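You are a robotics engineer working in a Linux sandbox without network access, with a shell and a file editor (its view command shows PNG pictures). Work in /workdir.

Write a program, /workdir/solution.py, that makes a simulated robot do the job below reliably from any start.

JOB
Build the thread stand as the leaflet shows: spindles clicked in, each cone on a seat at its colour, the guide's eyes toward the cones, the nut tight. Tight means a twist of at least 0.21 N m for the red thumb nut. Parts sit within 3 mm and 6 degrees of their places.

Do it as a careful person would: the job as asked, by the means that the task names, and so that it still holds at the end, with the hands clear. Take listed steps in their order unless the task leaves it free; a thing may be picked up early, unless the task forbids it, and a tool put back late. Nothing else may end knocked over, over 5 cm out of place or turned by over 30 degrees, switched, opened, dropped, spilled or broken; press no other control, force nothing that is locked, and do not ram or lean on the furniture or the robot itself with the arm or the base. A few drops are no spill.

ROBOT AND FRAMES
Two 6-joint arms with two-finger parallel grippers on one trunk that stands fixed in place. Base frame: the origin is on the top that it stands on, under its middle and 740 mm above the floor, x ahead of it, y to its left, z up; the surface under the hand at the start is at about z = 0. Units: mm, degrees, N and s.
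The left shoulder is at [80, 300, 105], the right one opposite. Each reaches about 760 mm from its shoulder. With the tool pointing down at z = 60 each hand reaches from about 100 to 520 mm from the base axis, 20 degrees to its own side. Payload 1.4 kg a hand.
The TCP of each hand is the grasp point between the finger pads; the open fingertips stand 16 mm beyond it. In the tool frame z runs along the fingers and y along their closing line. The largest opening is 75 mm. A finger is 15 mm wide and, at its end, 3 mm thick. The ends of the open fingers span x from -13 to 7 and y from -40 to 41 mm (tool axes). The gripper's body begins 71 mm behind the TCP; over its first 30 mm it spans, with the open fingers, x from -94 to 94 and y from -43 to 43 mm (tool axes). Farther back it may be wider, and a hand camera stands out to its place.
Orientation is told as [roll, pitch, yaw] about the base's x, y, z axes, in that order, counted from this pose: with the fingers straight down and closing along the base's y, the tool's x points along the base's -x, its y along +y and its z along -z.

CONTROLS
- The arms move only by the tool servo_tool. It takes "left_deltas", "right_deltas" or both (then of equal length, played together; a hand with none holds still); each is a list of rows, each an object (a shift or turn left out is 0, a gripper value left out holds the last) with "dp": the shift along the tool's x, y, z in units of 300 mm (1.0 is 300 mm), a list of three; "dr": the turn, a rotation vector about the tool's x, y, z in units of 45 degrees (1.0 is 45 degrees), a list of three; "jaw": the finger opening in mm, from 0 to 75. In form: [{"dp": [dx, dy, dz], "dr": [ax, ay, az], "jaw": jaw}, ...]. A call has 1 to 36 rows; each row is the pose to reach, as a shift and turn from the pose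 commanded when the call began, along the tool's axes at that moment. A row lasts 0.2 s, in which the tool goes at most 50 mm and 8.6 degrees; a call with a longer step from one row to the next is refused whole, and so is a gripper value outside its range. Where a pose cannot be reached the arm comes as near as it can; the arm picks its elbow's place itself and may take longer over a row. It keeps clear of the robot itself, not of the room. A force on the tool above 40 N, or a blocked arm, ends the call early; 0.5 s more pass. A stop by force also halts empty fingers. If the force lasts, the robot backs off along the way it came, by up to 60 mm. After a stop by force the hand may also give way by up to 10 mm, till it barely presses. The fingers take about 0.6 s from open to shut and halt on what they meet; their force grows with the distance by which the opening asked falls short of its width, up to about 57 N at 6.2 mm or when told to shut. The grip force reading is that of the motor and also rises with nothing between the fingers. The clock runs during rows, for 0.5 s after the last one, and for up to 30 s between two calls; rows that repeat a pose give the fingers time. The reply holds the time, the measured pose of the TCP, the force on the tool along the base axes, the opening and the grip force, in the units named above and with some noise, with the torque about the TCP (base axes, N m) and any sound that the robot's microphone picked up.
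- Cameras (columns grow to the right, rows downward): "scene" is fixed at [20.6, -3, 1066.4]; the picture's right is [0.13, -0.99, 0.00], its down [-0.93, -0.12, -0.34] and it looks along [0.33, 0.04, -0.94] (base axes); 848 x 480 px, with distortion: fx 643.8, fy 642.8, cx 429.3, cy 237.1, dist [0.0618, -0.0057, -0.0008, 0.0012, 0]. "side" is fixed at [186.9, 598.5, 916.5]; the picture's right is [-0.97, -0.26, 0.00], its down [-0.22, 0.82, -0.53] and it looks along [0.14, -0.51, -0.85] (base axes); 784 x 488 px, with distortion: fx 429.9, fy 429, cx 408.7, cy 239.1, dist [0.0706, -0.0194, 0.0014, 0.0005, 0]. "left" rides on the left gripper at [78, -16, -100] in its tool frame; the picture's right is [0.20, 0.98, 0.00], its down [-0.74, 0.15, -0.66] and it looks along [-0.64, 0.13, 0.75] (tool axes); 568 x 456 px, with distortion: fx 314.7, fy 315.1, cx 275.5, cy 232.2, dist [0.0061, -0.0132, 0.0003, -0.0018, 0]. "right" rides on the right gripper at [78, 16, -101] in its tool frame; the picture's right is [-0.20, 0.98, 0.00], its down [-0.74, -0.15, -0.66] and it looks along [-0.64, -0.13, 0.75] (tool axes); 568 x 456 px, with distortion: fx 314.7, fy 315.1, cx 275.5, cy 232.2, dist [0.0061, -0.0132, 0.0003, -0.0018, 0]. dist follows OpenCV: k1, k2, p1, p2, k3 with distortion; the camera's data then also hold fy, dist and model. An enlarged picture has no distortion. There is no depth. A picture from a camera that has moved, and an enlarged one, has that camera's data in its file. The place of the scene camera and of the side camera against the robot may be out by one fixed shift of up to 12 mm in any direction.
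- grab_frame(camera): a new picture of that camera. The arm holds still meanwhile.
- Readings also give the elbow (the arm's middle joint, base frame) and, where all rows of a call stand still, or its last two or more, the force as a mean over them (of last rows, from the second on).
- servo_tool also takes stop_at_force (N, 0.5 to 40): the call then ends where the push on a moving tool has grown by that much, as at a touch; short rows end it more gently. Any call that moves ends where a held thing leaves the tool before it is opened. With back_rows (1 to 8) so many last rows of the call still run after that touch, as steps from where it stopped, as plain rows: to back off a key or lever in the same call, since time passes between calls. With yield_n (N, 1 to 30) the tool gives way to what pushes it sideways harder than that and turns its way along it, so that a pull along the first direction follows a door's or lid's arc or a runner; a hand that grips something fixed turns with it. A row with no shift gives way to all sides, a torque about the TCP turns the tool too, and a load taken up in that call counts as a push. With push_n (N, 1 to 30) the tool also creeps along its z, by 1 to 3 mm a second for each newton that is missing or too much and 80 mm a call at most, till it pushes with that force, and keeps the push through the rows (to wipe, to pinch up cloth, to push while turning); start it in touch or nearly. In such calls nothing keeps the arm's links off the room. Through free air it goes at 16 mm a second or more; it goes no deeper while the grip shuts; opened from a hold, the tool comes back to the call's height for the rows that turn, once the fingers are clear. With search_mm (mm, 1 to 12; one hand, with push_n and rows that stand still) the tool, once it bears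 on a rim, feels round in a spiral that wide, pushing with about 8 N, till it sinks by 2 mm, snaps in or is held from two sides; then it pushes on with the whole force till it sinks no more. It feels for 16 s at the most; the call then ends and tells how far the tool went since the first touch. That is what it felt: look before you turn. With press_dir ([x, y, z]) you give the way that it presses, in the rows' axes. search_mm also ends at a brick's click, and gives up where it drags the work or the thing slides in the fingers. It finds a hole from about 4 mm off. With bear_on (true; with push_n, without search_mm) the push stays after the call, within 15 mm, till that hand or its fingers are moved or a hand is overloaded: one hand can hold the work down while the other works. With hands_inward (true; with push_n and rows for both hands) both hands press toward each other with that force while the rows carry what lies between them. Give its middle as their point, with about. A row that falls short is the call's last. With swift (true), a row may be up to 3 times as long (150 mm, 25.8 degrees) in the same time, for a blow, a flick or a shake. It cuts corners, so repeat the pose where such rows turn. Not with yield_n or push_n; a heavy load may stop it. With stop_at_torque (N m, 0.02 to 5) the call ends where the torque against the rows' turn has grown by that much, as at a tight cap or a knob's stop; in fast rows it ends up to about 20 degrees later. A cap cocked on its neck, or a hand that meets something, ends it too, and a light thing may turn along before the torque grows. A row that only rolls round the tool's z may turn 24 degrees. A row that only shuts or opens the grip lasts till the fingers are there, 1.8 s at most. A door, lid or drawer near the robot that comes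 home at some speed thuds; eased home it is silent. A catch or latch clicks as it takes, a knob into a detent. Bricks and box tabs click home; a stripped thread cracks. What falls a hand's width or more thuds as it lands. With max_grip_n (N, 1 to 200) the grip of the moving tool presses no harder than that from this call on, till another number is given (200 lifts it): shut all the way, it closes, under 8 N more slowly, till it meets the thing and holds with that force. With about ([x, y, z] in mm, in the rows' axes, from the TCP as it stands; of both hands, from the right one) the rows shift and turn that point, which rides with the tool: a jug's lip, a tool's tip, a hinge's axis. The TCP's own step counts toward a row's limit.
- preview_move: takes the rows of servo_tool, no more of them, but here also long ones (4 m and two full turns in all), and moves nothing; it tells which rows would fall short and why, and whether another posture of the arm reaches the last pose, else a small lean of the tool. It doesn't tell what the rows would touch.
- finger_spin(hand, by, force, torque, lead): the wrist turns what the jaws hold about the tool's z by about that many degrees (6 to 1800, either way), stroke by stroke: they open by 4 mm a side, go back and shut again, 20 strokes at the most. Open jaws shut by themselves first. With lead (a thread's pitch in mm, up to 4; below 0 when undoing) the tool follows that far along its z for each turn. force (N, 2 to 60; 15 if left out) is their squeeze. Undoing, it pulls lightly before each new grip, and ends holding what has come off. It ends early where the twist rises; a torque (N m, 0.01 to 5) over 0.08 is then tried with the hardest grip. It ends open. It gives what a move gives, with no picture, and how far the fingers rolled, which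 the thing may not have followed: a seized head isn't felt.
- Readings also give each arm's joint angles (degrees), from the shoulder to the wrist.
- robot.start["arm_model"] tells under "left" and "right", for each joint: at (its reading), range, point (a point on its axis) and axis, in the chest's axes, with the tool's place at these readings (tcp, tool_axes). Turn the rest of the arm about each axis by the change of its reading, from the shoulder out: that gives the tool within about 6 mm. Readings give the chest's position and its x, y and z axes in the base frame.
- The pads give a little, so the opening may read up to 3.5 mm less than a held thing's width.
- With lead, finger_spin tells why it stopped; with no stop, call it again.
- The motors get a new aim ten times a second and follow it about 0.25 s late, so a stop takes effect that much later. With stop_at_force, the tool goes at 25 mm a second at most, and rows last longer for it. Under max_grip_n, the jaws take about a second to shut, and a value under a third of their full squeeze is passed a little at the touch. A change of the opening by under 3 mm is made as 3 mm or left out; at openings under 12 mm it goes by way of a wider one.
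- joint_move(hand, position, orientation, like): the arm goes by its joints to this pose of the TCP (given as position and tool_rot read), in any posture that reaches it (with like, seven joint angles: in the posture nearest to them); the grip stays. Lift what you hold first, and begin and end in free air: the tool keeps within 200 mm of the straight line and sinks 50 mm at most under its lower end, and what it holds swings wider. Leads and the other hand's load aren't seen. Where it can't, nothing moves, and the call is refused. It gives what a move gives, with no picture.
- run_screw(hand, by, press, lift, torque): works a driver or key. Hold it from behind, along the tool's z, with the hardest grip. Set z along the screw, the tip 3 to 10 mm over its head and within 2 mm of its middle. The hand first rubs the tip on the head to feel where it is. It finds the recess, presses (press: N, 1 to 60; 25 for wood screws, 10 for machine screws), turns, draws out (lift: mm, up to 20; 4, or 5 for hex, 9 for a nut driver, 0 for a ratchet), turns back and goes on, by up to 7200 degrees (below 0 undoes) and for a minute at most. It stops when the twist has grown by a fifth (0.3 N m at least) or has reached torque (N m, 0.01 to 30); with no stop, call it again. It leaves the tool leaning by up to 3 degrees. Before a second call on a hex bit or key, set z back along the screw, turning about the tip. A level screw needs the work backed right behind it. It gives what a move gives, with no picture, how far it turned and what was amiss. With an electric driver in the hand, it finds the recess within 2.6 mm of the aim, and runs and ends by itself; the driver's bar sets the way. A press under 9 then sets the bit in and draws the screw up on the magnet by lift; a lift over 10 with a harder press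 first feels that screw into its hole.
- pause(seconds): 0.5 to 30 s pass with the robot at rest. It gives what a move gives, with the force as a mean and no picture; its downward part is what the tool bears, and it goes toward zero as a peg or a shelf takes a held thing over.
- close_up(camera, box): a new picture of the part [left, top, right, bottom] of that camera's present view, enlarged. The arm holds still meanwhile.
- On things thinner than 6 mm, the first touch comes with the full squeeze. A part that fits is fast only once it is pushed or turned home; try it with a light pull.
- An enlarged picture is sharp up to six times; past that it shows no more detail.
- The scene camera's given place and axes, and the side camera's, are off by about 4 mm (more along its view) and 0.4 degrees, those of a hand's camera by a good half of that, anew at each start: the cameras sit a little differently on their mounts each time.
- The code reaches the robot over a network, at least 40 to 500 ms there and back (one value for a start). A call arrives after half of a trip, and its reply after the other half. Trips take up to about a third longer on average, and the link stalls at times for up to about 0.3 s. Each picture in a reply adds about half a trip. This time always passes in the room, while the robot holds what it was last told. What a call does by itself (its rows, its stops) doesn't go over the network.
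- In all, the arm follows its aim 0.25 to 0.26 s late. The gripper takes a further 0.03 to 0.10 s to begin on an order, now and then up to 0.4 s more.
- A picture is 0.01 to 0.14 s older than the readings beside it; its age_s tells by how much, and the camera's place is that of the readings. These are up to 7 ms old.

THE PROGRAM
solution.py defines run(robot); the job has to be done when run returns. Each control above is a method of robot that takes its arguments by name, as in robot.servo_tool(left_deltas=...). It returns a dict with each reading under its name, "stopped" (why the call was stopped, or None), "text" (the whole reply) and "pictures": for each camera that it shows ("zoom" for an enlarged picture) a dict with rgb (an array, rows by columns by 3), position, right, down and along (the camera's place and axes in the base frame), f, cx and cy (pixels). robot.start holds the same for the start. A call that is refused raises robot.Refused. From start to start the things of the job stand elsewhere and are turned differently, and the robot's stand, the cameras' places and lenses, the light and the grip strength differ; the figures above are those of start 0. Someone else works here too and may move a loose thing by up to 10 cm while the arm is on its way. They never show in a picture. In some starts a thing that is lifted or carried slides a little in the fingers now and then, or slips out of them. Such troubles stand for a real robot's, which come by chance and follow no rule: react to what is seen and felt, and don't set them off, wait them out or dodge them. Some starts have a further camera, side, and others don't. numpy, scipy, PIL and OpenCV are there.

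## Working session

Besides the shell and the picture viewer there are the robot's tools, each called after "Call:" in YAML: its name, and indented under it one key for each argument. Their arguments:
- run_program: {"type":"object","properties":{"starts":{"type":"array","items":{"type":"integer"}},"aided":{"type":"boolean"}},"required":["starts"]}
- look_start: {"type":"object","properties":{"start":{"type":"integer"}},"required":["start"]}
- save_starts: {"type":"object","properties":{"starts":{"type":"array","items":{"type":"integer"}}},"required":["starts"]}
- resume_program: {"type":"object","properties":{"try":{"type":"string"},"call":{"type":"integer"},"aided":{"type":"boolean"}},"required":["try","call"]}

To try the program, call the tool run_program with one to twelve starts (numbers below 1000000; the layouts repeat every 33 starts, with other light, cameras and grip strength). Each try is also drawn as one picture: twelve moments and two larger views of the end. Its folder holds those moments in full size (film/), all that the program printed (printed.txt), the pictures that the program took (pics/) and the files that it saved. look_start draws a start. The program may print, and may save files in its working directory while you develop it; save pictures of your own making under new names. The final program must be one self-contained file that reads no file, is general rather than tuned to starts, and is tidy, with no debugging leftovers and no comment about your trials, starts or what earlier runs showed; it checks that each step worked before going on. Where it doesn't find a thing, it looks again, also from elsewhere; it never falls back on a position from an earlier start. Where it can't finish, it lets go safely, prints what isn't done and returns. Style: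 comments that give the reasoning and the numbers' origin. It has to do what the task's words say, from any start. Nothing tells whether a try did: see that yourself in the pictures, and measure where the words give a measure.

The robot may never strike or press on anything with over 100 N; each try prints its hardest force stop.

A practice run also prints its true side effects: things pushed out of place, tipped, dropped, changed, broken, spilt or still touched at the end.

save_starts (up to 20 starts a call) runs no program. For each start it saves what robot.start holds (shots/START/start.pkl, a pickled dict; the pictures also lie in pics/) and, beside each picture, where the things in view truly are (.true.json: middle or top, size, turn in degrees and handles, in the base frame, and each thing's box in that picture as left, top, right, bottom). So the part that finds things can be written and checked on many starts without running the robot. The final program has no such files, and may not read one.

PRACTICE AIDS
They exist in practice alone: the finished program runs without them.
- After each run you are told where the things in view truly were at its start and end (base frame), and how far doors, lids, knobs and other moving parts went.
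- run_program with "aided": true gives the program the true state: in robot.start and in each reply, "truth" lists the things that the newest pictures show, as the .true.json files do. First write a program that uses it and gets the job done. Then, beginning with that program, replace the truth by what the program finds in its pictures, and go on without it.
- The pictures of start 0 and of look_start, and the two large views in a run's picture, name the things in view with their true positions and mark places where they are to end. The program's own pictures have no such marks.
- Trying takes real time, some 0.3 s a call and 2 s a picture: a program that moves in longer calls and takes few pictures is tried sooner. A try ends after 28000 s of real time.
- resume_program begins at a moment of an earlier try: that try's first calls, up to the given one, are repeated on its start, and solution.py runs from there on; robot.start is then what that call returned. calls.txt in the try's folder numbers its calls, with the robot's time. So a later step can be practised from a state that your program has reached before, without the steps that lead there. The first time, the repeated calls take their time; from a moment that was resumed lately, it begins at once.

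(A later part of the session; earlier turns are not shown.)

Call:
run_program:
  starts: [101,100,102,48,51,52,53,56]

```text
start 101: the program ran to its end; ended at 1066 s after 444 calls; force stops 0; side effects: none; picture: runs/037_start101/film.png
truly, at the start (base frame, mm): thread stand base middle [375.0, -68.0, 20.0], turned 12.0 degrees; grey cone seat middle [371.0, -221.0, 17.0], turned 24.0 degrees; teal thread cone middle [306.0, 426.0, 50.0], turned -95.0 degrees; grey cone seat middle [181.0, -297.0, 17.0], turned -113.0 degrees; pink thread cone middle [328.0, 149.0, 50.0], turned -110.0 degrees; grey cone seat middle [271.0, -591.0, 17.0], turned -60.0 degrees; yellow thread cone middle [163.0, 129.0, 50.0], turned -162.0 degrees; grey cone seat middle [349.0, -331.0, 17.0], turned 63.0 degrees; purple thread cone middle [314.0, 324.0, 50.0], turned -64.0 degrees; grey cone seat middle [265.0, -386.0, 17.0], turned 90.0 degrees; black thread cone middle [243.0, 121.0, 50.0], turned 78.0 degrees; square mast middle [485.0, -515.0, 104.0], turned -90.0 degrees; thread guide bar middle [572.0, 198.0, 9.0], turned -5.0 degrees; steel spindle middle [485.0, -305.0, 57.0], turned 90.0 degrees; steel spindle middle [485.0, -347.0, 57.0], turned 90.0 degrees; steel spindle middle [485.0, -389.0, 57.0], turned 90.0 degrees
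truly, at the end (base frame, mm): thread stand base middle [375.0, -68.0, 20.0], turned 12.0 degrees; grey cone seat middle [449.0, -74.0, 38.0], turned 50.0 degrees; teal thread cone middle [306.0, 426.0, 50.0], turned -95.0 degrees; grey cone seat middle [238.0, -119.0, 38.0], turned -56.0 degrees; pink thread cone middle [328.0, 149.0, 50.0], turned -110.0 degrees; grey cone seat middle [309.0, -105.0, 38.0], turned 12.0 degrees; yellow thread cone middle [163.0, 129.0, 50.0], turned -162.0 degrees; grey cone seat middle [521.0, -60.0, 38.0], turned 106.0 degrees; purple thread cone middle [314.0, 324.0, 50.0], turned -64.0 degrees; grey cone seat middle [379.0, -90.0, 38.0], turned 118.0 degrees; black thread cone middle [149.0, 27.0, 50.0], turned 110.0 degrees; square mast middle [485.0, -515.0, 104.0], turned -90.0 degrees; thread guide bar middle [572.0, 198.0, 9.0], turned -5.0 degrees; steel spindle middle [520.0, -60.0, 55.0], turned 132.0 degrees; steel spindle middle [450.0, -75.0, 55.0], turned 132.0 degrees; steel spindle middle [309.0, -104.0, 55.0], turned 147.0 degrees
Trouble: the black cone and its place do not show clearly.
Trouble: the right arm cannot reach along that line.
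Trouble: the black cone and its place do not show clearly.
Trouble: the black cone and its place do not show clearly.
Trouble: the black cone and its place do not show clearly.
Trouble: the black cone and its place do not show clearly.
Trouble: the black cone and its place do not show clearly.
Trouble: the black cone and its place do not show clearly.
Trouble: the black cone and its place do not show clearly.
Giving up, as the black cone and its place do not show clearly. Not done: cones, mast, bar, nut.
fitted 10
calls 444 clock 1066 real 1069 cpu 127

start 100: the program ran to its end; ended at 1453 s after 723 calls; force stops 0; side effects: none; picture: runs/037_start100/film.png
truly, at the start (base frame, mm): thread stand base middle [233.0, 10.0, 20.0], turned -59.0 degrees; grey cone seat middle [210.0, -245.0, 17.0], turned -136.0 degrees; teal thread cone middle [299.0, 503.0, 50.0], turned -130.0 degrees; grey cone seat middle [303.0, -301.0, 17.0], turned 99.0 degrees; pink thread cone middle [404.0, 285.0, 50.0], turned -148.0 degrees; grey cone seat middle [284.0, -503.0, 17.0], turned 86.0 degrees; yellow thread cone middle [282.0, 278.0, 50.0], turned -9.0 degrees; grey cone seat middle [489.0, -139.0, 17.0], turned 117.0 degrees; purple thread cone middle [430.0, 372.0, 50.0], turned 95.0 degrees; grey cone seat middle [421.0, -372.0, 17.0], turned 153.0 degrees; black thread cone middle [284.0, 362.0, 50.0], turned 16.0 degrees; square mast middle [485.0, -415.0, 104.0], turned -90.0 degrees; thread guide bar middle [524.0, 130.0, 6.0], turned -89.0 degrees; steel spindle middle [485.0, -205.0, 57.0], turned 90.0 degrees; steel spindle middle [485.0, -247.0, 57.0], turned 90.0 degrees; steel spindle middle [485.0, -289.0, 57.0], turned 90.0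 degrees
truly, at the end (base frame, mm): thread stand base middle [233.0, 10.0, 20.0], turned -59.0 degrees; grey cone seat middle [140.0, 123.0, 38.0], turned -45.0 degrees; teal thread cone middle [141.0, 123.0, 75.0], turned 107.0 degrees; grey cone seat middle [215.0, -1.0, 38.0], turned 159.0 degrees; pink thread cone middle [177.0, 63.0, 75.0], turned 151.0 degrees; grey cone seat middle [177.0, 62.0, 38.0], turned -173.0 degrees; yellow thread cone middle [216.0, -2.0, 75.0], turned -60.0 degrees; grey cone seat middle [287.0, -125.0, 38.0], turned 116.0 degrees; purple thread cone middle [249.0, -62.0, 75.0], turned 33.0 degrees; grey cone seat middle [250.0, -63.0, 38.0], turned -176.0 degrees; black thread cone middle [286.0, -123.0, 75.0], turned -24.0 degrees; square mast middle [268.0, 30.0, 103.0], turned -59.0 degrees; thread guide bar middle [257.0, 24.0, 177.0], turned -60.0 degrees; steel spindle middle [287.0, -125.0, 55.0], turned 90.0 degrees; steel spindle middle [251.0, -63.0, 55.0], turned 106.0 degrees; steel spindle middle [214.0, -1.0, 55.0], turned 105.0 degrees
Trouble: the seat is not where it was.
The thread stand is built.
fitted 18
calls 723 clock 1453 real 1800 cpu 191

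start 102: the program ran to its end; ended at 1652 s after 792 calls; force stops 0; side effects: none; picture: runs/037_start102/film.png
truly, at the start (base frame, mm): thread stand base middle [257.0, -206.0, 20.0], turned 90.0 degrees; grey cone seat middle [186.0, -443.0, 17.0], turned 93.0 degrees; teal thread cone middle [320.0, 325.0, 50.0], turned 137.0 degrees; grey cone seat middle [100.0, -494.0, 17.0], turned -150.0 degrees; pink thread cone middle [355.0, 57.0, 50.0], turned -98.0 degrees; grey cone seat middle [211.0, -647.0, 17.0], turned 125.0 degrees; yellow thread cone middle [148.0, 65.0, 50.0], turned 34.0 degrees; grey cone seat middle [336.0, -450.0, 17.0], turned 168.0 degrees; purple thread cone middle [331.0, 191.0, 50.0], turned -111.0 degrees; grey cone seat middle [425.0, -536.0, 17.0], turned -83.0 degrees; black thread cone middle [258.0, 109.0, 50.0], turned -23.0 degrees; square mast middle [485.0, -615.0, 104.0], turned -90.0 degrees; thread guide bar middle [417.0, -203.0, 6.0], turned 79.0 degrees; steel spindle middle [485.0, -405.0, 57.0], turned 90.0 degrees; steel spindle middle [485.0, -447.0, 57.0], turned 90.0 degrees; steel spindle middle [485.0, -489.0, 57.0], turned 90.0 degrees
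truly, at the end (base frame, mm): thread stand base middle [257.0, -206.0, 20.0], turned 90.0 degrees; grey cone seat middle [279.0, -133.0, 38.0], turned -158.0 degrees; teal thread cone middle [278.0, -348.0, 75.0], turned 29.0 degrees; grey cone seat middle [279.0, -61.0, 38.0], turned -28.0 degrees; pink thread cone middle [278.0, -277.0, 75.0], turned -158.0 degrees; grey cone seat middle [279.0, -206.0, 38.0], turned -144.0 degrees; yellow thread cone middle [278.0, -206.0, 75.0], turned 10.0 degrees; grey cone seat middle [279.0, -277.0, 38.0], turned 144.0 degrees; purple thread cone middle [279.0, -133.0, 75.0], turned -152.0 degrees; grey cone seat middle [279.0, -349.0, 38.0], turned -99.0 degrees; black thread cone middle [278.0, -60.0, 75.0], turned -43.0 degrees; square mast middle [217.0, -206.0, 103.0], turned -93.0 degrees; thread guide bar middle [230.0, -206.0, 177.0], turned 89.0 degrees; steel spindle middle [279.0, -350.0, 55.0], turned 75.0 degrees; steel spindle middle [279.0, -278.0, 55.0], turned 90.0 degrees; steel spindle middle [279.0, -206.0, 55.0], turned 120.0 degrees
Trouble: the seat is not where it was.
Trouble: the black cone has slipped out of the fingers.
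The thread stand is built.
fitted 18
calls 792 clock 1652 real 1967 cpu 192

start 48: the program ran to its end; ended at 1656 s after 818 calls; force stops 0; side effects: none; picture: runs/037_start48/film.png
truly, at the start (base frame, mm): thread stand base middle [367.0, -105.0, 20.0], turned -91.0 degrees; grey cone seat middle [162.0, -281.0, 17.0], turned -67.0 degrees; teal thread cone middle [365.0, 418.0, 50.0], turned 144.0 degrees; grey cone seat middle [242.0, -444.0, 17.0], turned 114.0 degrees; pink thread cone middle [327.0, 169.0, 50.0], turned -173.0 degrees; grey cone seat middle [249.0, -589.0, 17.0], turned -126.0 degrees; yellow thread cone middle [202.0, 10.0, 50.0], turned -54.0 degrees; grey cone seat middle [334.0, -354.0, 17.0], turned -174.0 degrees; purple thread cone middle [374.0, 263.0, 50.0], turned -172.0 degrees; grey cone seat middle [434.0, -586.0, 17.0], turned 21.0 degrees; black thread cone middle [111.0, 163.0, 50.0], turned 62.0 degrees; square mast middle [485.0, -515.0, 104.0], turned -90.0 degrees; thread guide bar middle [474.0, 256.0, 12.0], turned 102.0 degrees; steel spindle middle [485.0, -305.0, 57.0], turned 90.0 degrees; steel spindle middle [485.0, -347.0, 57.0], turned 90.0 degrees; steel spindle middle [485.0, -389.0, 57.0], turned 90.0 degrees
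truly, at the end (base frame, mm): thread stand base middle [367.0, -105.0, 20.0], turned -91.0 degrees; grey cone seat middle [345.0, -32.0, 38.0], turned 128.0 degrees; teal thread cone middle [345.0, 40.0, 75.0], turned 71.0 degrees; grey cone seat middle [343.0, -177.0, 38.0], turned 171.0 degrees; pink thread cone middle [344.0, -31.0, 75.0], turned 173.0 degrees; grey cone seat middle [344.0, -105.0, 38.0], turned -39.0 degrees; yellow thread cone middle [343.0, -105.0, 75.0], turned -62.0 degrees; grey cone seat middle [342.0, -249.0, 38.0], turned -143.0 degrees; purple thread cone middle [343.0, -176.0, 75.0], turned 124.0 degrees; grey cone seat middle [346.0, 39.0, 38.0], turned 96.0 degrees; black thread cone middle [341.0, -249.0, 75.0], turned -29.0 degrees; square mast middle [407.0, -105.0, 103.0], turned -92.0 degrees; thread guide bar middle [394.0, -105.0, 177.0], turned -92.0 degrees; steel spindle middle [343.0, -249.0, 55.0], turned 59.0 degrees; steel spindle middle [344.0, -177.0, 55.0], turned 134.0 degrees; steel spindle middle [345.0, -105.0, 55.0], turned 150.0 degrees
Trouble: the spindle has not clicked in.
The thread stand is built.
fitted 18
calls 818 clock 1656 real 2042 cpu 238

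start 51: the program ran to its end; ended at 1692 s after 786 calls; force stops 0; side effects: none; picture: runs/037_start51/film.png
truly, at the start (base frame, mm): thread stand base middle [269.0, -41.0, 20.0], turned -179.0 degrees; grey cone seat middle [244.0, -176.0, 17.0], turned 52.0 degrees; teal thread cone middle [170.0, 331.0, 50.0], turned -147.0 degrees; grey cone seat middle [201.0, -285.0, 17.0], turned -57.0 degrees; pink thread cone middle [340.0, 167.0, 50.0], turned 22.0 degrees; grey cone seat middle [267.0, -393.0, 17.0], turned -118.0 degrees; yellow thread cone middle [203.0, 112.0, 50.0], turned -11.0 degrees; grey cone seat middle [376.0, -228.0, 17.0], turned -62.0 degrees; purple thread cone middle [297.0, 422.0, 50.0], turned 113.0 degrees; grey cone seat middle [397.0, -388.0, 17.0], turned -100.0 degrees; black thread cone middle [341.0, 283.0, 50.0], turned 123.0 degrees; square mast middle [485.0, -415.0, 104.0], turned -90.0 degrees; thread guide bar middle [534.0, 354.0, 20.0], turned 134.0 degrees; steel spindle middle [485.0, -205.0, 57.0], turned 90.0 degrees; steel spindle middle [485.0, -247.0, 57.0], turned 90.0 degrees; steel spindle middle [485.0, -289.0, 57.0], turned 90.0 degrees
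truly, at the end (base frame, mm): thread stand base middle [269.0, -41.0, 20.0], turned -179.0 degrees; grey cone seat middle [268.0, -19.0, 38.0], turned 84.0 degrees; teal thread cone middle [411.0, -17.0, 75.0], turned 109.0 degrees; grey cone seat middle [124.0, -22.0, 38.0], turned 48.0 degrees; pink thread cone middle [339.0, -16.0, 75.0], turned 9.0 degrees; grey cone seat middle [196.0, -20.0, 38.0], turned 10.0 degrees; yellow thread cone middle [268.0, -20.0, 75.0], turned -42.0 degrees; grey cone seat middle [412.0, -16.0, 38.0], turned -35.0 degrees; purple thread cone middle [195.0, -19.0, 75.0], turned 43.0 degrees; grey cone seat middle [340.0, -17.0, 38.0], turned -57.0 degrees; black thread cone middle [124.0, -22.0, 75.0], turned 33.0 degrees; square mast middle [270.0, -81.0, 103.0], turned -90.0 degrees; thread guide bar middle [270.0, -68.0, 177.0], turned -180.0 degrees; steel spindle middle [412.0, -15.0, 55.0], turned 66.0 degrees; steel spindle middle [340.0, -17.0, 55.0], turned 151.0 degrees; steel spindle middle [268.0, -19.0, 55.0], turned 152.0 degrees
Trouble: the seat is not where it was.
The thread stand is built.
fitted 18
calls 786 clock 1692 real 2025 cpu 235

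start 52: the program ran to its end; ended at 1843 s after 856 calls; force stops 0; side effects: none; picture: runs/037_start52/film.png
truly, at the start (base frame, mm): thread stand base middle [338.0, -84.0, 20.0], turned -74.0 degrees; grey cone seat middle [157.0, -228.0, 17.0], turned 48.0 degrees; teal thread cone middle [300.0, 356.0, 50.0], turned 9.0 degrees; grey cone seat middle [200.0, -427.0, 17.0], turned -73.0 degrees; pink thread cone middle [407.0, 188.0, 50.0], turned 31.0 degrees; grey cone seat middle [362.0, -590.0, 17.0], turned -68.0 degrees; yellow thread cone middle [272.0, 156.0, 50.0], turned 117.0 degrees; grey cone seat middle [284.0, -366.0, 17.0], turned -76.0 degrees; purple thread cone middle [330.0, 269.0, 50.0], turned -10.0 degrees; grey cone seat middle [419.0, -484.0, 17.0], turned -116.0 degrees; black thread cone middle [187.0, 181.0, 50.0], turned -16.0 degrees; square mast middle [485.0, -515.0, 104.0], turned -90.0 degrees; thread guide bar middle [534.0, 122.0, 16.0], turned 80.0 degrees; steel spindle middle [485.0, -305.0, 57.0], turned 90.0 degrees; steel spindle middle [485.0, -347.0, 57.0], turned 90.0 degrees; steel spindle middle [485.0, -389.0, 57.0], turned 90.0 degrees
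truly, at the end (base frame, mm): thread stand base middle [338.0, -84.0, 20.0], turned -74.0 degrees; grey cone seat middle [276.0, 48.0, 38.0], turned 129.0 degrees; teal thread cone middle [275.0, 49.0, 75.0], turned -50.0 degrees; grey cone seat middle [296.0, -21.0, 38.0], turned 47.0 degrees; pink thread cone middle [295.0, -20.0, 75.0], turned -5.0 degrees; grey cone seat middle [337.0, -159.0, 38.0], turned -7.0 degrees; yellow thread cone middle [315.0, -91.0, 75.0], turned 108.0 degrees; grey cone seat middle [316.0, -90.0, 38.0], turned -29.0 degrees; purple thread cone middle [336.0, -159.0, 75.0], turned -64.0 degrees; grey cone seat middle [357.0, -228.0, 38.0], turned -68.0 degrees; black thread cone middle [356.0, -228.0, 75.0], turned -76.0 degrees; square mast middle [376.0, -73.0, 103.0], turned -76.0 degrees; thread guide bar middle [364.0, -76.0, 177.0], turned -75.0 degrees; steel spindle middle [357.0, -229.0, 55.0], turned 61.0 degrees; steel spindle middle [337.0, -160.0, 55.0], turned 136.0 degrees; steel spindle middle [317.0, -90.0, 55.0], turned 151.0 degrees
Trouble: the spindle has not clicked in.
Trouble: the mast is stuck on its way down.
Trouble: the bar has slipped out of the fingers.
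The thread stand is built.
fitted 18
calls 856 clock 1843 real 2211 cpu 229

start 53: the program ran to its end; ended at 1434 s after 730 calls; force stops 0; side effects: none; picture: runs/037_start53/film.png
truly, at the start (base frame, mm): thread stand base middle [262.0, -129.0, 20.0], turned 178.0 degrees; grey cone seat middle [245.0, -364.0, 17.0], turned -59.0 degrees; teal thread cone middle [195.0, 248.0, 50.0], turned 118.0 degrees; grey cone seat middle [221.0, -520.0, 17.0], turned -52.0 degrees; pink thread cone middle [414.0, 98.0, 50.0], turned -77.0 degrees; grey cone seat middle [274.0, -626.0, 17.0], turned 33.0 degrees; yellow thread cone middle [183.0, 26.0, 50.0], turned 62.0 degrees; grey cone seat middle [397.0, -384.0, 17.0], turned 146.0 degrees; purple thread cone middle [369.0, 234.0, 50.0], turned 110.0 degrees; grey cone seat middle [388.0, -545.0, 17.0], turned 85.0 degrees; black thread cone middle [295.0, 222.0, 50.0], turned 83.0 degrees; square mast middle [485.0, -565.0, 104.0], turned -90.0 degrees; thread guide bar middle [487.0, 100.0, 20.0], turned -90.0 degrees; steel spindle middle [485.0, -355.0, 57.0], turned 90.0 degrees; steel spindle middle [485.0, -397.0, 57.0], turned 90.0 degrees; steel spindle middle [485.0, -439.0, 57.0], turned 90.0 degrees
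truly, at the end (base frame, mm): thread stand base middle [262.0, -129.0, 20.0], turned 178.0 degrees; grey cone seat middle [191.0, -104.0, 38.0], turned 26.0 degrees; teal thread cone middle [406.0, -112.0, 75.0], turned 73.0 degrees; grey cone seat middle [119.0, -102.0, 38.0], turned 80.0 degrees; pink thread cone middle [333.0, -110.0, 75.0], turned -101.0 degrees; grey cone seat middle [263.0, -107.0, 38.0], turned 151.0 degrees; yellow thread cone middle [262.0, -108.0, 75.0], turned 24.0 degrees; grey cone seat middle [407.0, -112.0, 38.0], turned -171.0 degrees; purple thread cone middle [191.0, -103.0, 75.0], turned 47.0 degrees; grey cone seat middle [334.0, -110.0, 38.0], turned -143.0 degrees; black thread cone middle [119.0, -100.0, 75.0], turned 9.0 degrees; square mast middle [261.0, -169.0, 103.0], turned -93.0 degrees; thread guide bar middle [262.0, -157.0, 177.0], turned 177.0 degrees; steel spindle middle [407.0, -112.0, 55.0], turned 133.0 degrees; steel spindle middle [335.0, -110.0, 55.0], turned 134.0 degrees; steel spindle middle [191.0, -105.0, 55.0], turned 163.0 degrees
The thread stand is built.
fitted 18
calls 730 clock 1434 real 1790 cpu 166

start 56: the program ran to its end; ended at 1744 s after 763 calls; force stops 0; side effects: none; picture: runs/037_start56/film.png
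truly, at the start (base frame, mm): thread stand base middle [364.0, -80.0, 20.0], turned -96.0 degrees; grey cone seat middle [192.0, -268.0, 17.0], turned -44.0 degrees; teal thread cone middle [305.0, 447.0, 50.0], turned -109.0 degrees; grey cone seat middle [206.0, -360.0, 17.0], turned 74.0 degrees; pink thread cone middle [415.0, 185.0, 50.0], turned 131.0 degrees; grey cone seat middle [209.0, -449.0, 17.0], turned 132.0 degrees; yellow thread cone middle [230.0, 174.0, 50.0], turned 76.0 degrees; grey cone seat middle [406.0, -322.0, 17.0], turned -34.0 degrees; purple thread cone middle [345.0, 336.0, 50.0], turned 59.0 degrees; grey cone seat middle [418.0, -405.0, 17.0], turned 97.0 degrees; black thread cone middle [233.0, 294.0, 50.0], turned -81.0 degrees; square mast middle [485.0, -465.0, 104.0], turned -90.0 degrees; thread guide bar middle [487.0, 200.0, 20.0], turned -90.0 degrees; steel spindle middle [485.0, -255.0, 57.0], turned 90.0 degrees; steel spindle middle [485.0, -297.0, 57.0], turned 90.0 degrees; steel spindle middle [485.0, -339.0, 57.0], turned 90.0 degrees
truly, at the end (base frame, mm): thread stand base middle [364.0, -80.0, 20.0], turned -96.0 degrees; grey cone seat middle [341.0, -78.0, 38.0], turned -5.0 degrees; teal thread cone middle [356.0, 67.0, 75.0], turned -178.0 degrees; grey cone seat middle [349.0, -6.0, 38.0], turned 158.0 degrees; pink thread cone middle [348.0, -6.0, 75.0], turned 103.0 degrees; grey cone seat middle [357.0, 66.0, 38.0], turned -114.0 degrees; yellow thread cone middle [341.0, -78.0, 75.0], turned 51.0 degrees; grey cone seat middle [334.0, -149.0, 38.0], turned -10.0 degrees; purple thread cone middle [334.0, -148.0, 75.0], turned 6.0 degrees; grey cone seat middle [326.0, -221.0, 38.0], turned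 84.0 degrees; black thread cone middle [325.0, -220.0, 75.0], turned -131.0 degrees; square mast middle [404.0, -84.0, 103.0], turned -98.0 degrees; thread guide bar middle [391.0, -83.0, 177.0], turned -97.0 degrees; steel spindle middle [327.0, -221.0, 55.0], turned 69.0 degrees; steel spindle middle [334.0, -149.0, 55.0], turned 69.0 degrees; steel spindle middle [342.0, -78.0, 55.0], turned 144.0 degrees
Trouble: the spindle has not clicked in.
The thread stand is built.
fitted 18
calls 763 clock 1744 real 2077 cpu 207
```

```bash
cd /workdir; cp -r src /tmp/w/src_037; awk -F'[][]' '$2>=385' runs/037_start101/notes.txt | grep -E '^\[' | cut -c1-270 | head -40
```

```text
[385] offered <black cone [340.5  -9.1 409.1] lean 95.6 yaw -72.2 sup 0.80/137> rot[-0.08  0.16 -0.32] mm[ 0.26 -0.13 -0.32] ov_053.jpg
[388] at grip rot[0.07 0.08 0.  ] mm[ 0.12 -0.37 -0.71]
[389] shut 46.20 15.0 rot[0.16 0.15 0.15] mm[ 0.21  0.48 -1.59]
[398] offered <black cone [385.3  10.6 337.8] lean 85.1 yaw -49.8 sup 0.92/190> rot[-0.38  0.49 -0.04] mm[-0.59 -1.3  -1.71] ov_054.jpg
[400] offered <black cone [385.7  10.8 339.6] lean 85.7 yaw -50.2 sup 0.98/222> rot[ 0.32 -0.44  0.07] mm[0.39 0.12 1.81] ov_055.jpg
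[403] at grip rot[-0.   -0.48 -0.07] mm[-0.3  -0.15  2.68]
[404] shut 38.90 14.7 rot[ 0.04 -1.09  0.27] mm[-1.75 -0.42  5.27]
[410] work <black cone [518.  -58.2 114.2] lean 0.7 yaw -33.2 sup 0.90/182> <base [374.6 -67.2   0. ] lean 0.0 yaw 11.9 sup 0.00/0> rot[ 0.81  0.2  -0.25] mm[ 0.3   0.98 -0.92] rot[0. 0. 0.] mm[0. 0. 0.] ov_056.jpg
[411] work <black cone [518.  -58.2 114.1] lean 0.8 yaw -33.2 sup 0.88/180> <base [374.6 -67.2   0. ] lean 0.0 yaw 11.9 sup 0.00/0> rot[ 0.76  0.27 -0.27] mm[ 0.31  0.98 -0.97] rot[0. 0. 0.] mm[0. 0. 0.] ov_057.jpg
[411] TROUBLE the black cone and its place do not show clearly solution.py", line 2087, in thread_in
[412] lifted 38.90 [-2.5 -1.1 -0.1]
[412] PLAN black cone 3.04 [('right', 40, 36)]
[414] work <black cone [519.2 -62.1 107.3] lean 1.2 yaw -48.5 sup 0.91/184> <base [374.6 -67.2   0. ] lean 0.0 yaw 11.9 sup 0.00/0> rot[ 0.82 -0.06 -0.25] mm[ 0.52  0.83 -0.91] rot[0. 0. 0.] mm[0. 0. 0.] ov_058.jpg
[415] work <black cone [519.2 -62.1 107.2] lean 1.3 yaw -48.6 sup 0.90/182> <base [374.6 -67.2   0. ] lean 0.0 yaw 11.9 sup 0.00/0> rot[ 0.78  0.07 -0.27] mm[ 0.52  0.84 -0.98] rot[0. 0. 0.] mm[0. 0. 0.] ov_059.jpg
[415] TROUBLE the black cone and its place do not show clearly solution.py", line 2087, in thread_in
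[416] lifted 38.90 [-6.  -3.5 -0.1]
[416] PLAN black cone 4.26 [('right', 40, 36)]
[418] work <black cone [518.2 -61.2 107.6] lean 1.3 yaw -48.6 sup 0.91/184> <base [374.6 -67.2   0. ] lean 0.0 yaw 11.9 sup 0.00/0> rot[ 0.8  -0.07 -0.24] mm[ 0.54  0.81 -0.93] rot[0. 0. 0.] mm[0. 0. 0.] ov_060.jpg
[419] work <black cone [518.2 -61.2 107.6] lean 1.4 yaw -48.6 sup 0.90/184> <base [374.6 -67.2   0. ] lean 0.0 yaw 11.9 sup 0.00/0> rot[ 0.76  0.05 -0.26] mm[ 0.55  0.81 -0.99] rot[0. 0. 0.] mm[0. 0. 0.] ov_061.jpg
[419] TROUBLE the black cone and its place do not show clearly solution.py", line 2087, in thread_in
[420] lifted 38.90 [-5.1 -2.7 -0.1]
[420] PLAN black cone 5.11 [('right', 40, 36)]
[422] work <black cone [518.4 -60.9 107.6] lean 1.3 yaw -48.4 sup 0.90/183> <base [374.6 -67.2   0. ] lean 0.0 yaw 11.9 sup 0.00/0> rot[ 0.79 -0.09 -0.23] mm[ 0.56  0.79 -0.93] rot[0. 0. 0.] mm[0. 0. 0.] ov_062.jpg
[423] work <black cone [518.4 -60.8 107.6] lean 1.4 yaw -48.4 sup 0.92/188> <base [374.6 -67.2   0. ] lean 0.0 yaw 11.9 sup 0.00/0> rot[ 0.76 -0.   -0.25] mm[ 0.58  0.8  -0.98] rot[0. 0. 0.] mm[0. 0. 0.] ov_063.jpg
[423] TROUBLE the black cone and its place do not show clearly solution.py", line 2087, in thread_in
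[424] lifted 38.90 [-4.1 -3.2 -0.6]
[424] PLAN black cone 5.49 [('right', 40, 36)]
[426] work <black cone [518.5 -60.4 109. ] lean 1.1 yaw -48.4 sup 0.92/186> <base [374.6 -67.2   0. ] lean 0.0 yaw 11.9 sup 0.00/0> rot[ 0.77 -0.11 -0.22] mm[ 0.59  0.77 -0.93] rot[0. 0. 0.] mm[0. 0. 0.] ov_064.jpg
[427] work <black cone [518.5 -60.4 108.9] lean 1.2 yaw -48.4 sup 0.91/185> <base [374.6 -67.2   0. ] lean 0.0 yaw 11.9 sup 0.00/0> rot[ 0.74 -0.02 -0.24] mm[ 0.59  0.77 -0.98] rot[0. 0. 0.] mm[0. 0. 0.] ov_065.jpg
[427] TROUBLE the black cone and its place do not show clearly solution.py", line 2087, in thread_in
[428] lifted 38.90 [-4.3 -3.  -0.1]
[428] PLAN black cone 5.26 [('right', 40, 36)]
[430] work <black cone [518.3 -62.1 107.9] lean 1.1 yaw -63.2 sup 0.90/182> <base [374.6 -67.2   0. ] lean 0.0 yaw 11.9 sup 0.00/0> rot[ 0.68 -0.26 -0.21] mm[ 0.78  0.54 -0.97] rot[0. 0. 0.] mm[0. 0. 0.] ov_066.jpg
[431] work <black cone [518.3 -62.1 107.9] lean 1.2 yaw -63.3 sup 0.90/183> <base [374.6 -67.2   0. ] lean 0.0 yaw 11.9 sup 0.00/0> rot[ 0.67 -0.23 -0.22] mm[ 0.79  0.54 -1.  ] rot[0. 0. 0.] mm[0. 0. 0.] ov_067.jpg
[431] TROUBLE the black cone and its place do not show clearly solution.py", line 2087, in thread_in
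[432] lifted 38.90 [-4.6 -2.5 -0.1]
[432] PLAN black cone 5.92 [('right', 40, 36)]
[434] work <black cone [518.7 -61.3 106.4] lean 1.1 yaw -63.7 sup 0.91/185> <base [374.6 -67.2   0. ] lean 0.0 yaw 11.9 sup 0.00/0> rot[ 0.66 -0.35 -0.2 ] mm[ 0.8   0.52 -0.96] rot[0. 0. 0.] mm[0. 0. 0.] ov_068.jpg
[435] work <black cone [518.7 -61.3 106.4] lean 1.2 yaw -63.7 sup 0.89/182> <base [374.6 -67.2   0. ] lean 0.0 yaw 11.9 sup 0.00/0> rot[ 0.65 -0.27 -0.22] mm[ 0.81  0.51 -1.01] rot[0. 0. 0.] mm[0. 0. 0.] ov_069.jpg
[435] TROUBLE the black cone and its place do not show clearly solution.py", line 2087, in thread_in
```

View /workdir/runs/037_start101/ov_056.jpg

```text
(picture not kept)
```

```bash
cd /workdir; cat src/65_planning.py
```

```text
# ----------------------------------------------------------------------------------------------
# Planning. A grip is the tool's pose in the part's frame, and a stance is an arm with a grip at
# one place. Costs weigh strain, closeness and risk: about 2 is easy.
# ----------------------------------------------------------------------------------------------
Kind = collections.namedtuple("Kind", "grips turns force")
Move = collections.namedtuple("Move", "arm grip meeting")
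Plan = collections.namedtuple("Plan", "cost moves")
NO_PLAN = Plan(np.inf, [])
GAPE = 17  # the fingers open this much wider than the part
AWKWARD = 9  # above this cost it is worth changing the grip on the way


class Grip:
    """A grip's cost, pose and width. roll is how the part will move as the fingers shut, and
    fallen tells a grip that is meant for a part that has fallen over."""

    def __init__(self, cost, pose, width, roll=KEYED[0], fallen=False):
        self.cost, self.pose, self.width, self.roll, self.fallen = cost, pose, width, roll, fallen

    def turned(self, spin):
        return Grip(self.cost, spin @ self.pose, self.width, self.roll)


def upright_grip(height, tilt, pad=0.0):
    """The part's axis passes between the pads at this height, pad mm beyond the TCP."""
    return shift(0, 0, height) @ tool_turn(0, tilt * DEG) @ shift(0, 0, -pad)


def tip_grip(tilt, height=0.0):
    """For low parts: the fingertips' lowest corner stays at least 2 mm above the underside."""
    return upright_grip(max(height, 2 + 6 * np.cos(tilt * DEG) + 6.5 * abs(np.sin(tilt * DEG))), tilt, 9)


def resting(shape, tilt):
    """The shape's pose on the table when it is tipped by so many degrees about its y axis."""
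    T = turn(1, tilt * DEG)
    return shift(-UP * apply(T, shape.corners)[:, 2].min()) @ T


# How each part can come to rest on the table, as tilts that follow from its outline.
RESTS = {BASE: (0,), SEAT: (0, 122), NUT: (0, 180, 90), CONE: (0, 94.2), SPINDLE: (92.8,), MAST: (90,), BAR: (0,)}


def fallen_grips(shape, heights, width):
    """Grips from above, at heights along the axis of a part that has fallen over."""
    rests = [resting(shape, tilt) for tilt in RESTS[shape] if tilt]
    return [Grip(1 + abs(t - 10) / 25, inv(rest) @ shift(x, 0, 0) @ flip @ tip_grip(t, z), width, fallen=True)
            for rest in rests for x, _, z in apply(rest, np.outer(heights, UP))
            for t in (10, 30, -15, -32) for flip in END_FOR_END]


def bar_grips(places, sides, width, depth, leans=(0,)):
    """At places between the eyes, from the sides at these angles. At the end of its reach a hand
    may lean across the bar; shutting then rolls the bar up onto an edge."""
    grips = []
    for t, x, side, flip, lean in itertools.product((10, 25, -15, 35, 41), places, sides, END_FOR_END, leans):
        frame = shift(x, 0, 5.8) @ turn(0, side * DEG)
        roll = shift(UP * (width + GAPE) / 2 * abs(np.sin(lean * DEG))) @ turn(0, lean * DEG)
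        grips.append(Grip(abs(t - 10) / 30 + abs(x) / 60 + abs(lean) / 5,
                          frame @ flip @ shift(0, 0, -depth / 2) @ tip_grip(t), width, frame @ roll @ inv(frame)))
    return grips


# The wrist cannot point the tool straight down above z = 180, so tall work needs a tilt. At 10
# degrees the wrist lies over the TCP, which suits a hard push; at 45 the camera would meet the bar.
# A low grip on a spindle leaves its top to the other hand. The mast is taken as low as the
# gripper's body allows, so that the camera sees its foot. Cones and seats are hollow, so they get
# a light grip.
KINDS = {
    SPINDLE: Kind([Grip(abs(t - 10) / 15, upright_grip(78, t), 10) for t in (10, 20, 0, 30, 40, 50, 60)]
                  + [Grip(5, upright_grip(38, t), 10) for t in (35, 50, 65)]
                  + fallen_grips(SPINDLE, (35, 65, 85), 10), ROUND, 60),
    SEAT: Kind([Grip(abs(t - 10) / 25, upright_grip(20, t, 6), 25) for t in (10, 20, 0, 30, 40, -15, -30, 55, -42)]
               + fallen_grips(SEAT, (2,), 54), ROUND, 25),
    CONE: Kind([Grip(abs(t - 25) / 30, upright_grip(72, t, 4), 40) for t in (25, 15, 35, 45, 0, 55, -15, -30)]
               + fallen_grips(CONE, (30,), 45) + fallen_grips(CONE, (66,), 41), ROUND, 18),
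    MAST: Kind([Grip(abs(t - 20) / 20, upright_grip(max(MAST_TOP - 67 / np.cos(t * DEG), 100), t, 5), 14)
                for t in (20, 10, 30, 40, 0, 50, 60)] + fallen_grips(MAST, (55, 105), 14), SQUARE, 60),
    BAR: Kind(bar_grips((-20, 20), (0, 180), 20, 12, (0, -10, 10, -15, 15))
              + bar_grips((-108, -34, 34, 108), (90, -90), 12, 20), KEYED, 60),
    NUT: Kind([Grip(abs(t - 20) / 40, shift(0, 0, 2) @ tip_grip(t), 30) for t in (26, 32, 38, 43, 10, 0, -15, -30)]
              + fallen_grips(NUT, (10,), 30), ROUND, 40),
}


def strain(arm, q, least=3):
    """A straight wrist is the most exact, and postures near a limit leave no room to correct."""
    slack = arm.slack(q).min(-1)
    return np.where(slack > least, ((q[..., 4] / 0.7) ** 2 + (q[..., 5] / 1.8) ** 2).mean(-1)
                    + np.maximum(10 - slack, 0) / 7, np.inf)


def stance(cell, arm, width, tools, rise, around, press=0):
    """Of several tool poses, the one that is best to come to, to press down from with so many N,
    and to rise from by so many mm: its cost and its index."""
    q = arm.joints_for(np.stack([tools @ shift(0, 0, -40), tools @ shift(0, 0, -20), tools,
                                 shift(UP * rise / 2) @ tools, shift(UP * rise) @ tools], 1))
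    lowest = apply(tools, hand_shape(width + GAPE).corners)[..., 2].min(1)
    # A grip that has been made is a little off the planned one, so it gets some grace.
    grace = 2 * bool(arm.held)
    costs = np.where(lowest > 0.5 - grace, strain(arm, q, 3 - grace), np.inf) + cell.random.uniform(0, cell.whim, len(tools))
    best = (np.inf, None)
    for k in np.argsort(costs):
        if costs[k] >= best[0]:
            break
        gaps = [*cell.room(arm, q[k, :3], width + GAPE, around), *cell.room(arm, q[k, 3:], width, around)]
        if press:
            gaps += list(arm.own_room(arm.bear(tools[k], tools[k, :3, 3], -press * UP)[None], width))
        cost = costs[k] + (max(15 - min(gaps), 0) / 6) ** 2
        if min(gaps) > 2.5 - cell.whim and cost < best[0]:
            best = (cost, k)
    return best


def stances(cell, part, T, rise, around, choices=None, taking=False):
    """For each arm and grip that can have the part at T: the cost, and how the grip is turned
    about the part's axis. Choices are pairs of an arm and a grip."""
    kind, found = KINDS[part.shape], {}
    if choices is None:
        fallen = lean_of(T) > 45 * DEG and part.shape is not BAR
        choices = itertools.product(cell.arms, [grip for grip in kind.grips if grip.fallen == fallen])
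    for arm, grip in choices:
        tools = T @ kind.turns @ (grip.roll @ grip.pose if taking else grip.pose)
        cost, k = stance(cell, arm, grip.width, tools, rise, around, 30 * (part.shape is SPINDLE and not taking))
        if cost < np.inf:
            found[arm, grip] = (cost + grip.cost / 2, kind.turns[k])
    return found


def present_grip(arm):
    """The grip as it truly is. It costs more with each attempt that has failed."""
    return Grip(4 * arm.cell.whim, inv(arm.in_hand), round(arm.hold) + 1)


def outset(cell, part, around):
    """The stances from which the part's way can begin."""
    for arm in cell.arms:
        if arm.held is part:
            return {(arm, present_grip(arm)): (0, KEYED[0])}
    return stances(cell, part, part.T, 30, around, taking=True)


@functools.lru_cache(None)
def hand_gaps(shape, giver, give, take):
    """For each turn of the second grip about the part's axis, the gap between the two hands as
    one comes and the other goes."""
    def hand(arm, grip, tools):
        return [Thing("hand", hand_shape(grip.width + GAPE * gaping), tools) for gaping in (0, 1)] + [
            Thing("camera", CAMERA_CASE, tools @ arm.mount)]

    taker, turns = giver.cell.other(giver), KINDS[shape].turns
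    return np.min([clearance(hand(taker, take, turns @ take.pose @ shift(0, 0, -coming)),
                             hand(giver, give, give.pose @ shift(0, 0, -going)))
                   for coming, going in ((0, 0), (30, 0), (0, 30))], 0)


def in_both_hands(cell, part, arms, grips, apart):
    """Poses in the air at which both arms reach the part, the easiest first, each with its cost,
    the second grip's turn and the arms' postures as they draw back. Such poses are rare, so the
    best tenth of a random lot is scattered anew, twice."""
    count, low, high = 3000, (200, -220, 200), (500, 220, 420)
    spins = cell.random.choice(np.flatnonzero(apart > 4), count)
    poses = np.tile(np.eye(4), (count, 1, 1))
    poses[:, :3, :3] = Rotation.from_quat(cell.random.normal(size=(count, 4))).as_matrix()
    poses[:, :3, 3] = cell.random.uniform(low, high, (count, 3))
    for scatter in (0.3, 0.2, 0):
        tools = [poses @ grips[0].pose, poses @ KINDS[part.shape].turns[spins] @ grips[1].pose]
        ways = np.array([arm.joints_for(np.stack([T @ shift(0, 0, -back) for back in (0, 40, 80)], 1))
                         for arm, T in zip(arms, tools)])
        costs = sum(strain(arm, way, -90 if scatter else 3) for arm, way in zip(arms, ways))
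        costs += np.maximum(20 - apart[spins], 0) / 4
        for T in tools:
            # The part's weight tends to swing it round between the pads.
            levers = apply(poses, [(part.shape.low + part.shape.high) / 2])[:, 0] - T[:, :3, 3]
            costs += (np.einsum("ni,ni->n", np.cross(levers, UP), T[:, :3, 1]) / 60) ** 2
        if scatter:
            keep = np.argsort(costs)[:count // 10].repeat(10)
            poses, spins = poses[keep], spins[keep]
            poses[:, :3, :3] = Rotation.from_rotvec(cell.random.normal(0, scatter, (count, 3))).as_matrix() @ poses[:, :3, :3]
            poses[:, :3, 3] = np.clip(cell.random.normal(poses[:, :3, 3], 160 * scatter), low, high)
    return [(costs[k], poses[k], spins[k], ways[:, k]) for k in np.argsort(costs)[:np.isfinite(costs).sum()]]


@functools.lru_cache(None)
def meeting(part, giver, give, take):
    """Where in the air an arm can pass the part to the other: the cost, the part's pose, and the
    turn of the second grip about the part's axis."""
    cell = giver.cell
    arms, grips, around = (giver, cell.other(giver)), (give, take), cell.standing(part)
    apart = hand_gaps(part.shape, giver, give, take)
    for cost, T, spin, ways in in_both_hands(cell, part, arms, grips, apart)[:120:3]:
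        bodies = [arm.body(way[0], grip.width + GAPE) for arm, way, grip in zip(arms, ways, grips)]
        gaps = [*clearance([part.at(T[None])], around + cell.fixtures + bodies[0][3:] + bodies[1][3:]) - 15]
        needed = min(apart[spin] - 2, 15)
        for arm, way, grip, body in zip(arms, ways, grips, bodies[::-1]):
            # Neither arm may cut off the other's way to its parking place.
            home = way[2] + np.outer(np.linspace(0, 1, 14) ** 2, arm.parked() - way[2])
            for postures, things in ((way, around), (home, [part.at(T)])):
                if min(gaps) > needed:
                    gaps += list(cell.room(arm, postures, grip.width + GAPE, things + body))
        if min(gaps) > needed:
            return cost, T, KINDS[part.shape].turns[spin]
    return np.inf, None, None


def chains(cell, part, starts, ends):
    """Lists of arms and grips, with their least costs, that lead from a stance at a start to one
    at an end. If no one grip does that well, the part changes hands once or twice."""
    def cheapest(options):
        ranked = sorted(options, key=lambda option: options[option][0])
        return [option for arm in cell.arms for option in [each for each in ranked if each[0] is arm][:24]]

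    found = [(starts[option][0] + ends[option][0], [option]) for option in starts if option in ends]
    if all(cost > AWKWARD for cost, _ in found):
        for first, last in itertools.product(cheapest(starts), cheapest(ends)):
            cost = starts[first][0] + ends[last][0] + 3
            if first[0] is last[0]:
                found += [(cost + 3 + grip.cost, [first, (cell.other(first[0]), grip), last])
                          for grip in KINDS[part.shape].grips if grip.cost < 1.3]
            else:
                found.append((cost, [first, last]))
    return sorted(found, key=lambda entry: entry[0])


def best_plan(cell, part, starts, ends, longest=3):
    """The cheapest plan with so many grips at the most."""
    best, searches = NO_PLAN, 0
    for cost, chain in chains(cell, part, starts, ends):
        if cost >= best.cost or searches > 200:
            break
        passes = [(giver, give, take) for (giver, give), (_, take) in zip(chain, chain[1:])]
        if len(chain) > longest or not all(hand_gaps(part.shape, *each).max() > 4 for each in passes):
            continue
        spin = starts[chain[0]][1]
        moves = [Move(chain[0][0], chain[0][1].turned(spin), None)]
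        for giver, give, take in passes:
            more, T, further = meeting(part, giver, give, take)
            cost, searches = cost + more / 2, searches + 1
            if cost >= best.cost:
                break
            moves.append(Move(cell.other(giver), take.turned(spin @ further), T @ inv(spin)))
            spin = spin @ further
        else:
            best = Plan(cost, moves)
    return best


def plan(cell, part, goal, rise, around=None, longest=3):
    """The best way to take the part to a goal pose that is entered from rise mm above."""
    around = cell.standing(part) if around is None else around
    starts = outset(cell, part, around)
    best = best_plan(cell, part, starts, stances(cell, part, goal, rise, around, starts), 1)
    if best.cost > AWKWARD and longest > 1:
        ends = stances(cell, part, goal, rise, around) | stances(cell, part, goal, rise, around, starts)
        best = best_plan(cell, part, starts, ends, longest)
    return best


def free_spots(cell, part, around):
    """Poses on the table with room round them, those within easy reach first."""
    spots = np.array([(x, y, 0.0) for x in range(150, 520, 30) for y in range(-540, 541, 30)])
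    around = [*around, *cell.fixtures[1:], *(link for arm in cell.arms for link in arm.body()[-2:])]
    gaps = np.min([thing.shape.gap(apply(inv(thing.T), spots + 10 * UP)) for thing in around], 0)
    reaches = np.array([np.linalg.norm(spots - arm.foot[:3, 3], axis=1) for arm in cell.arms])
    costs = (np.abs(reaches - 330).min(0) + np.abs(reaches - 330).mean(0)) / 100 - np.minimum(gaps, 120) / 40
    chosen = []
    for spot in spots[np.argsort(costs)]:
        if all(np.linalg.norm(spot - other) > 55 for other in chosen):
            poses = shift(spot) @ (yaws(45) if part.shape is BAR else KEYED)
            poses = poses[clearance([part.at(poses)], around) > 25]
            chosen += [spot] * bool(len(poses))
            yield from poses


def plan_relay(cell, part, goal, rise, later=None):
    """A way to a spot on the table from which one grip takes the part on to its goal, once things
    stand as they will later. Returns the cost of both, the plan for the first and the spot."""
    around = cell.standing(part)
    later = around if later is None else later
    starts, ends = outset(cell, part, around), stances(cell, part, goal, rise, later)
    best = (np.inf, NO_PLAN, None)
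    if starts and ends and 0 in RESTS[part.shape]:
        for tried, T in enumerate(itertools.islice(free_spots(cell, part, around + later), 120)):
            onward = best_plan(cell, part, stances(cell, part, T, 30, later, ends, True), ends, 1).cost
            if onward < best[0]:
                there = stances(cell, part, T, 30, around) | stances(cell, part, T, 30, around, starts)
                first = best_plan(cell, part, starts, there, 2)
                if first.cost + onward < best[0]:
                    best = (first.cost + onward, first, T)
            if tried >= 8 and best[0] < np.inf:
                break
    return best


def best_spin(cell, arm, goal, rise):
    """A round or square part may arrive spun about its own axis, as suits the arm best. The grip
    is a little off the planned one, so it gets 3 mm of grace."""
    part = arm.held
    for _, spin in stances(cell, part, shift(3 * UP) @ goal, rise - 3, cell.standing(), [(arm, present_grip(arm))]).values():
        return spin
    raise Trouble(f"the {arm.name} hand cannot bring the {part.name} there")
```

```bash
cd /workdir; python3 - <<'EOF'
import re,glob
L=[]
for f in sorted(glob.glob('runs/03[67]_*/notes.txt')):
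    ls=open(f).read().split('\n'); last=None
    for i,l in enumerate(ls):
        if ' PLAN ' in l: last=l
        m=re.match(r'\[(\d+)\] work <(\w+ cone|seat) .*?> <base .*? sup ([\d.]+)/(\d+)>',l)
        if m:
            ent=[x for x in ls[i+1:i+4] if ' enter ' in x]
            L.append((int(m[4]),float(m[3]),f[9:-10],m[1],m[2],re.findall(r"\d+\)\]",last)[-1:],ent[0].split('enter')[1][:22] if ent else ''))
L.sort()
print(len(L)); 
for x in [x for x in L if 'start101' not in x[2] or x[0]>0][:22]: print(*x)
EOF
for s in 48 52 56 102; do echo == $s; grep -nE "TROUBLE|REFOUND" runs/037_start$s/notes.txt | cut -c1-200; done
```

```text
154
3 0.75 start68 427 black cone ['35)]']  [ -3.54  -2.62 -18.58
3 1.0 start101 378 black cone ['35)]'] 
3 1.0 start101 379 black cone ['35)]'] 
4 1.0 start53 381 teal cone ['35)]']  [-0.8   0.7  -7.55] [
9 0.9 start100 409 black cone ['35)]']  [  0.31   0.23 -10.27
18 0.82 start51 531 teal cone ['25)]']  [ -0.94  -1.42 -14.85
18 0.95 start66 420 black cone ['35)]']  [ -1.38   2.64 -11.7 
22 0.92 start70 453 purple cone ['35)]']  [ -0.85   2.7  -13.28
27 0.93 start88 470 black cone ['25)]']  [ 0.04  0.85 -8.91] [
29 1.0 start79 436 pink cone ['35)]']  [ -2.41   2.44 -10.6 
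30 0.81 start53 405 pink cone ['25)]']  [ -2.23  -1.2  -11.36
31 0.86 start53 474 black cone ['35)]']  [ 0.44 -0.75 -9.67] [
42 0.89 start56 434 purple cone ['35)]']  [ -0.01   2.41 -11.29
45 0.98 start100 435 purple cone ['25)]']  [ -1.4    1.71 -12.25
47 0.87 start53 428 yellow cone ['25)]']  [  1.02   0.53 -10.78
51 0.91 start51 491 black cone ['25)]']  [ -0.1    1.07 -11.99
52 0.93 start79 510 black cone ['25)]']  [ -0.93   1.11 -10.14
53 0.95 start66 467 purple cone ['25)]']  [ -2.19   0.81 -10.68
53 1.0 start68 527 teal cone ['25)]']  [ -1.07   2.41 -17.08
63 0.95 start102 476 purple cone ['35)]']  [-0.02  0.97 -9.77] [
72 1.0 start68 480 yellow cone ['25)]']  [ -2.7   -0.53 -12.45
75 0.89 start102 427 pink cone ['25)]']  [ 0.17  0.7  -8.37] [
== 48
144:[216] TROUBLE the spindle has not clicked in Traceback (most recent call last):
== 52
131:[188] TROUBLE the spindle has not clicked in Traceback (most recent call last):
380:[559] TROUBLE the mast is stuck on its way down Traceback (most recent call last):
421:[621] TROUBLE the bar has slipped out of the fingers e 1945, in lift
438:[661] REFOUND <bar [359.6 300.9   0.8] lean 0.1 yaw 45.9 sup 0.77/2158> [  3.43   0.16 -50.33] ov_082.jpg
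== 56
130:[193] TROUBLE the spindle has not clicked in Traceback (most recent call last):
== 102
186:[265] TROUBLE the seat is not where it was , line 2670, in fit_part
207:[288] REFOUND <seat [ 378.6 -422.2    0. ] lean 0.1 yaw 129.2 sup 0.93/271> [40.87 29.24  0.01] ov_033.jpg
349:[496] TROUBLE the black cone has slipped out of the fingers  in lift
366:[524] REFOUND <black cone [255.1 109.6   1. ] lean 0.0 yaw 2.9 sup 0.79/1628> [ -1.16   1.58 -50.41] ov_068.jpg
```

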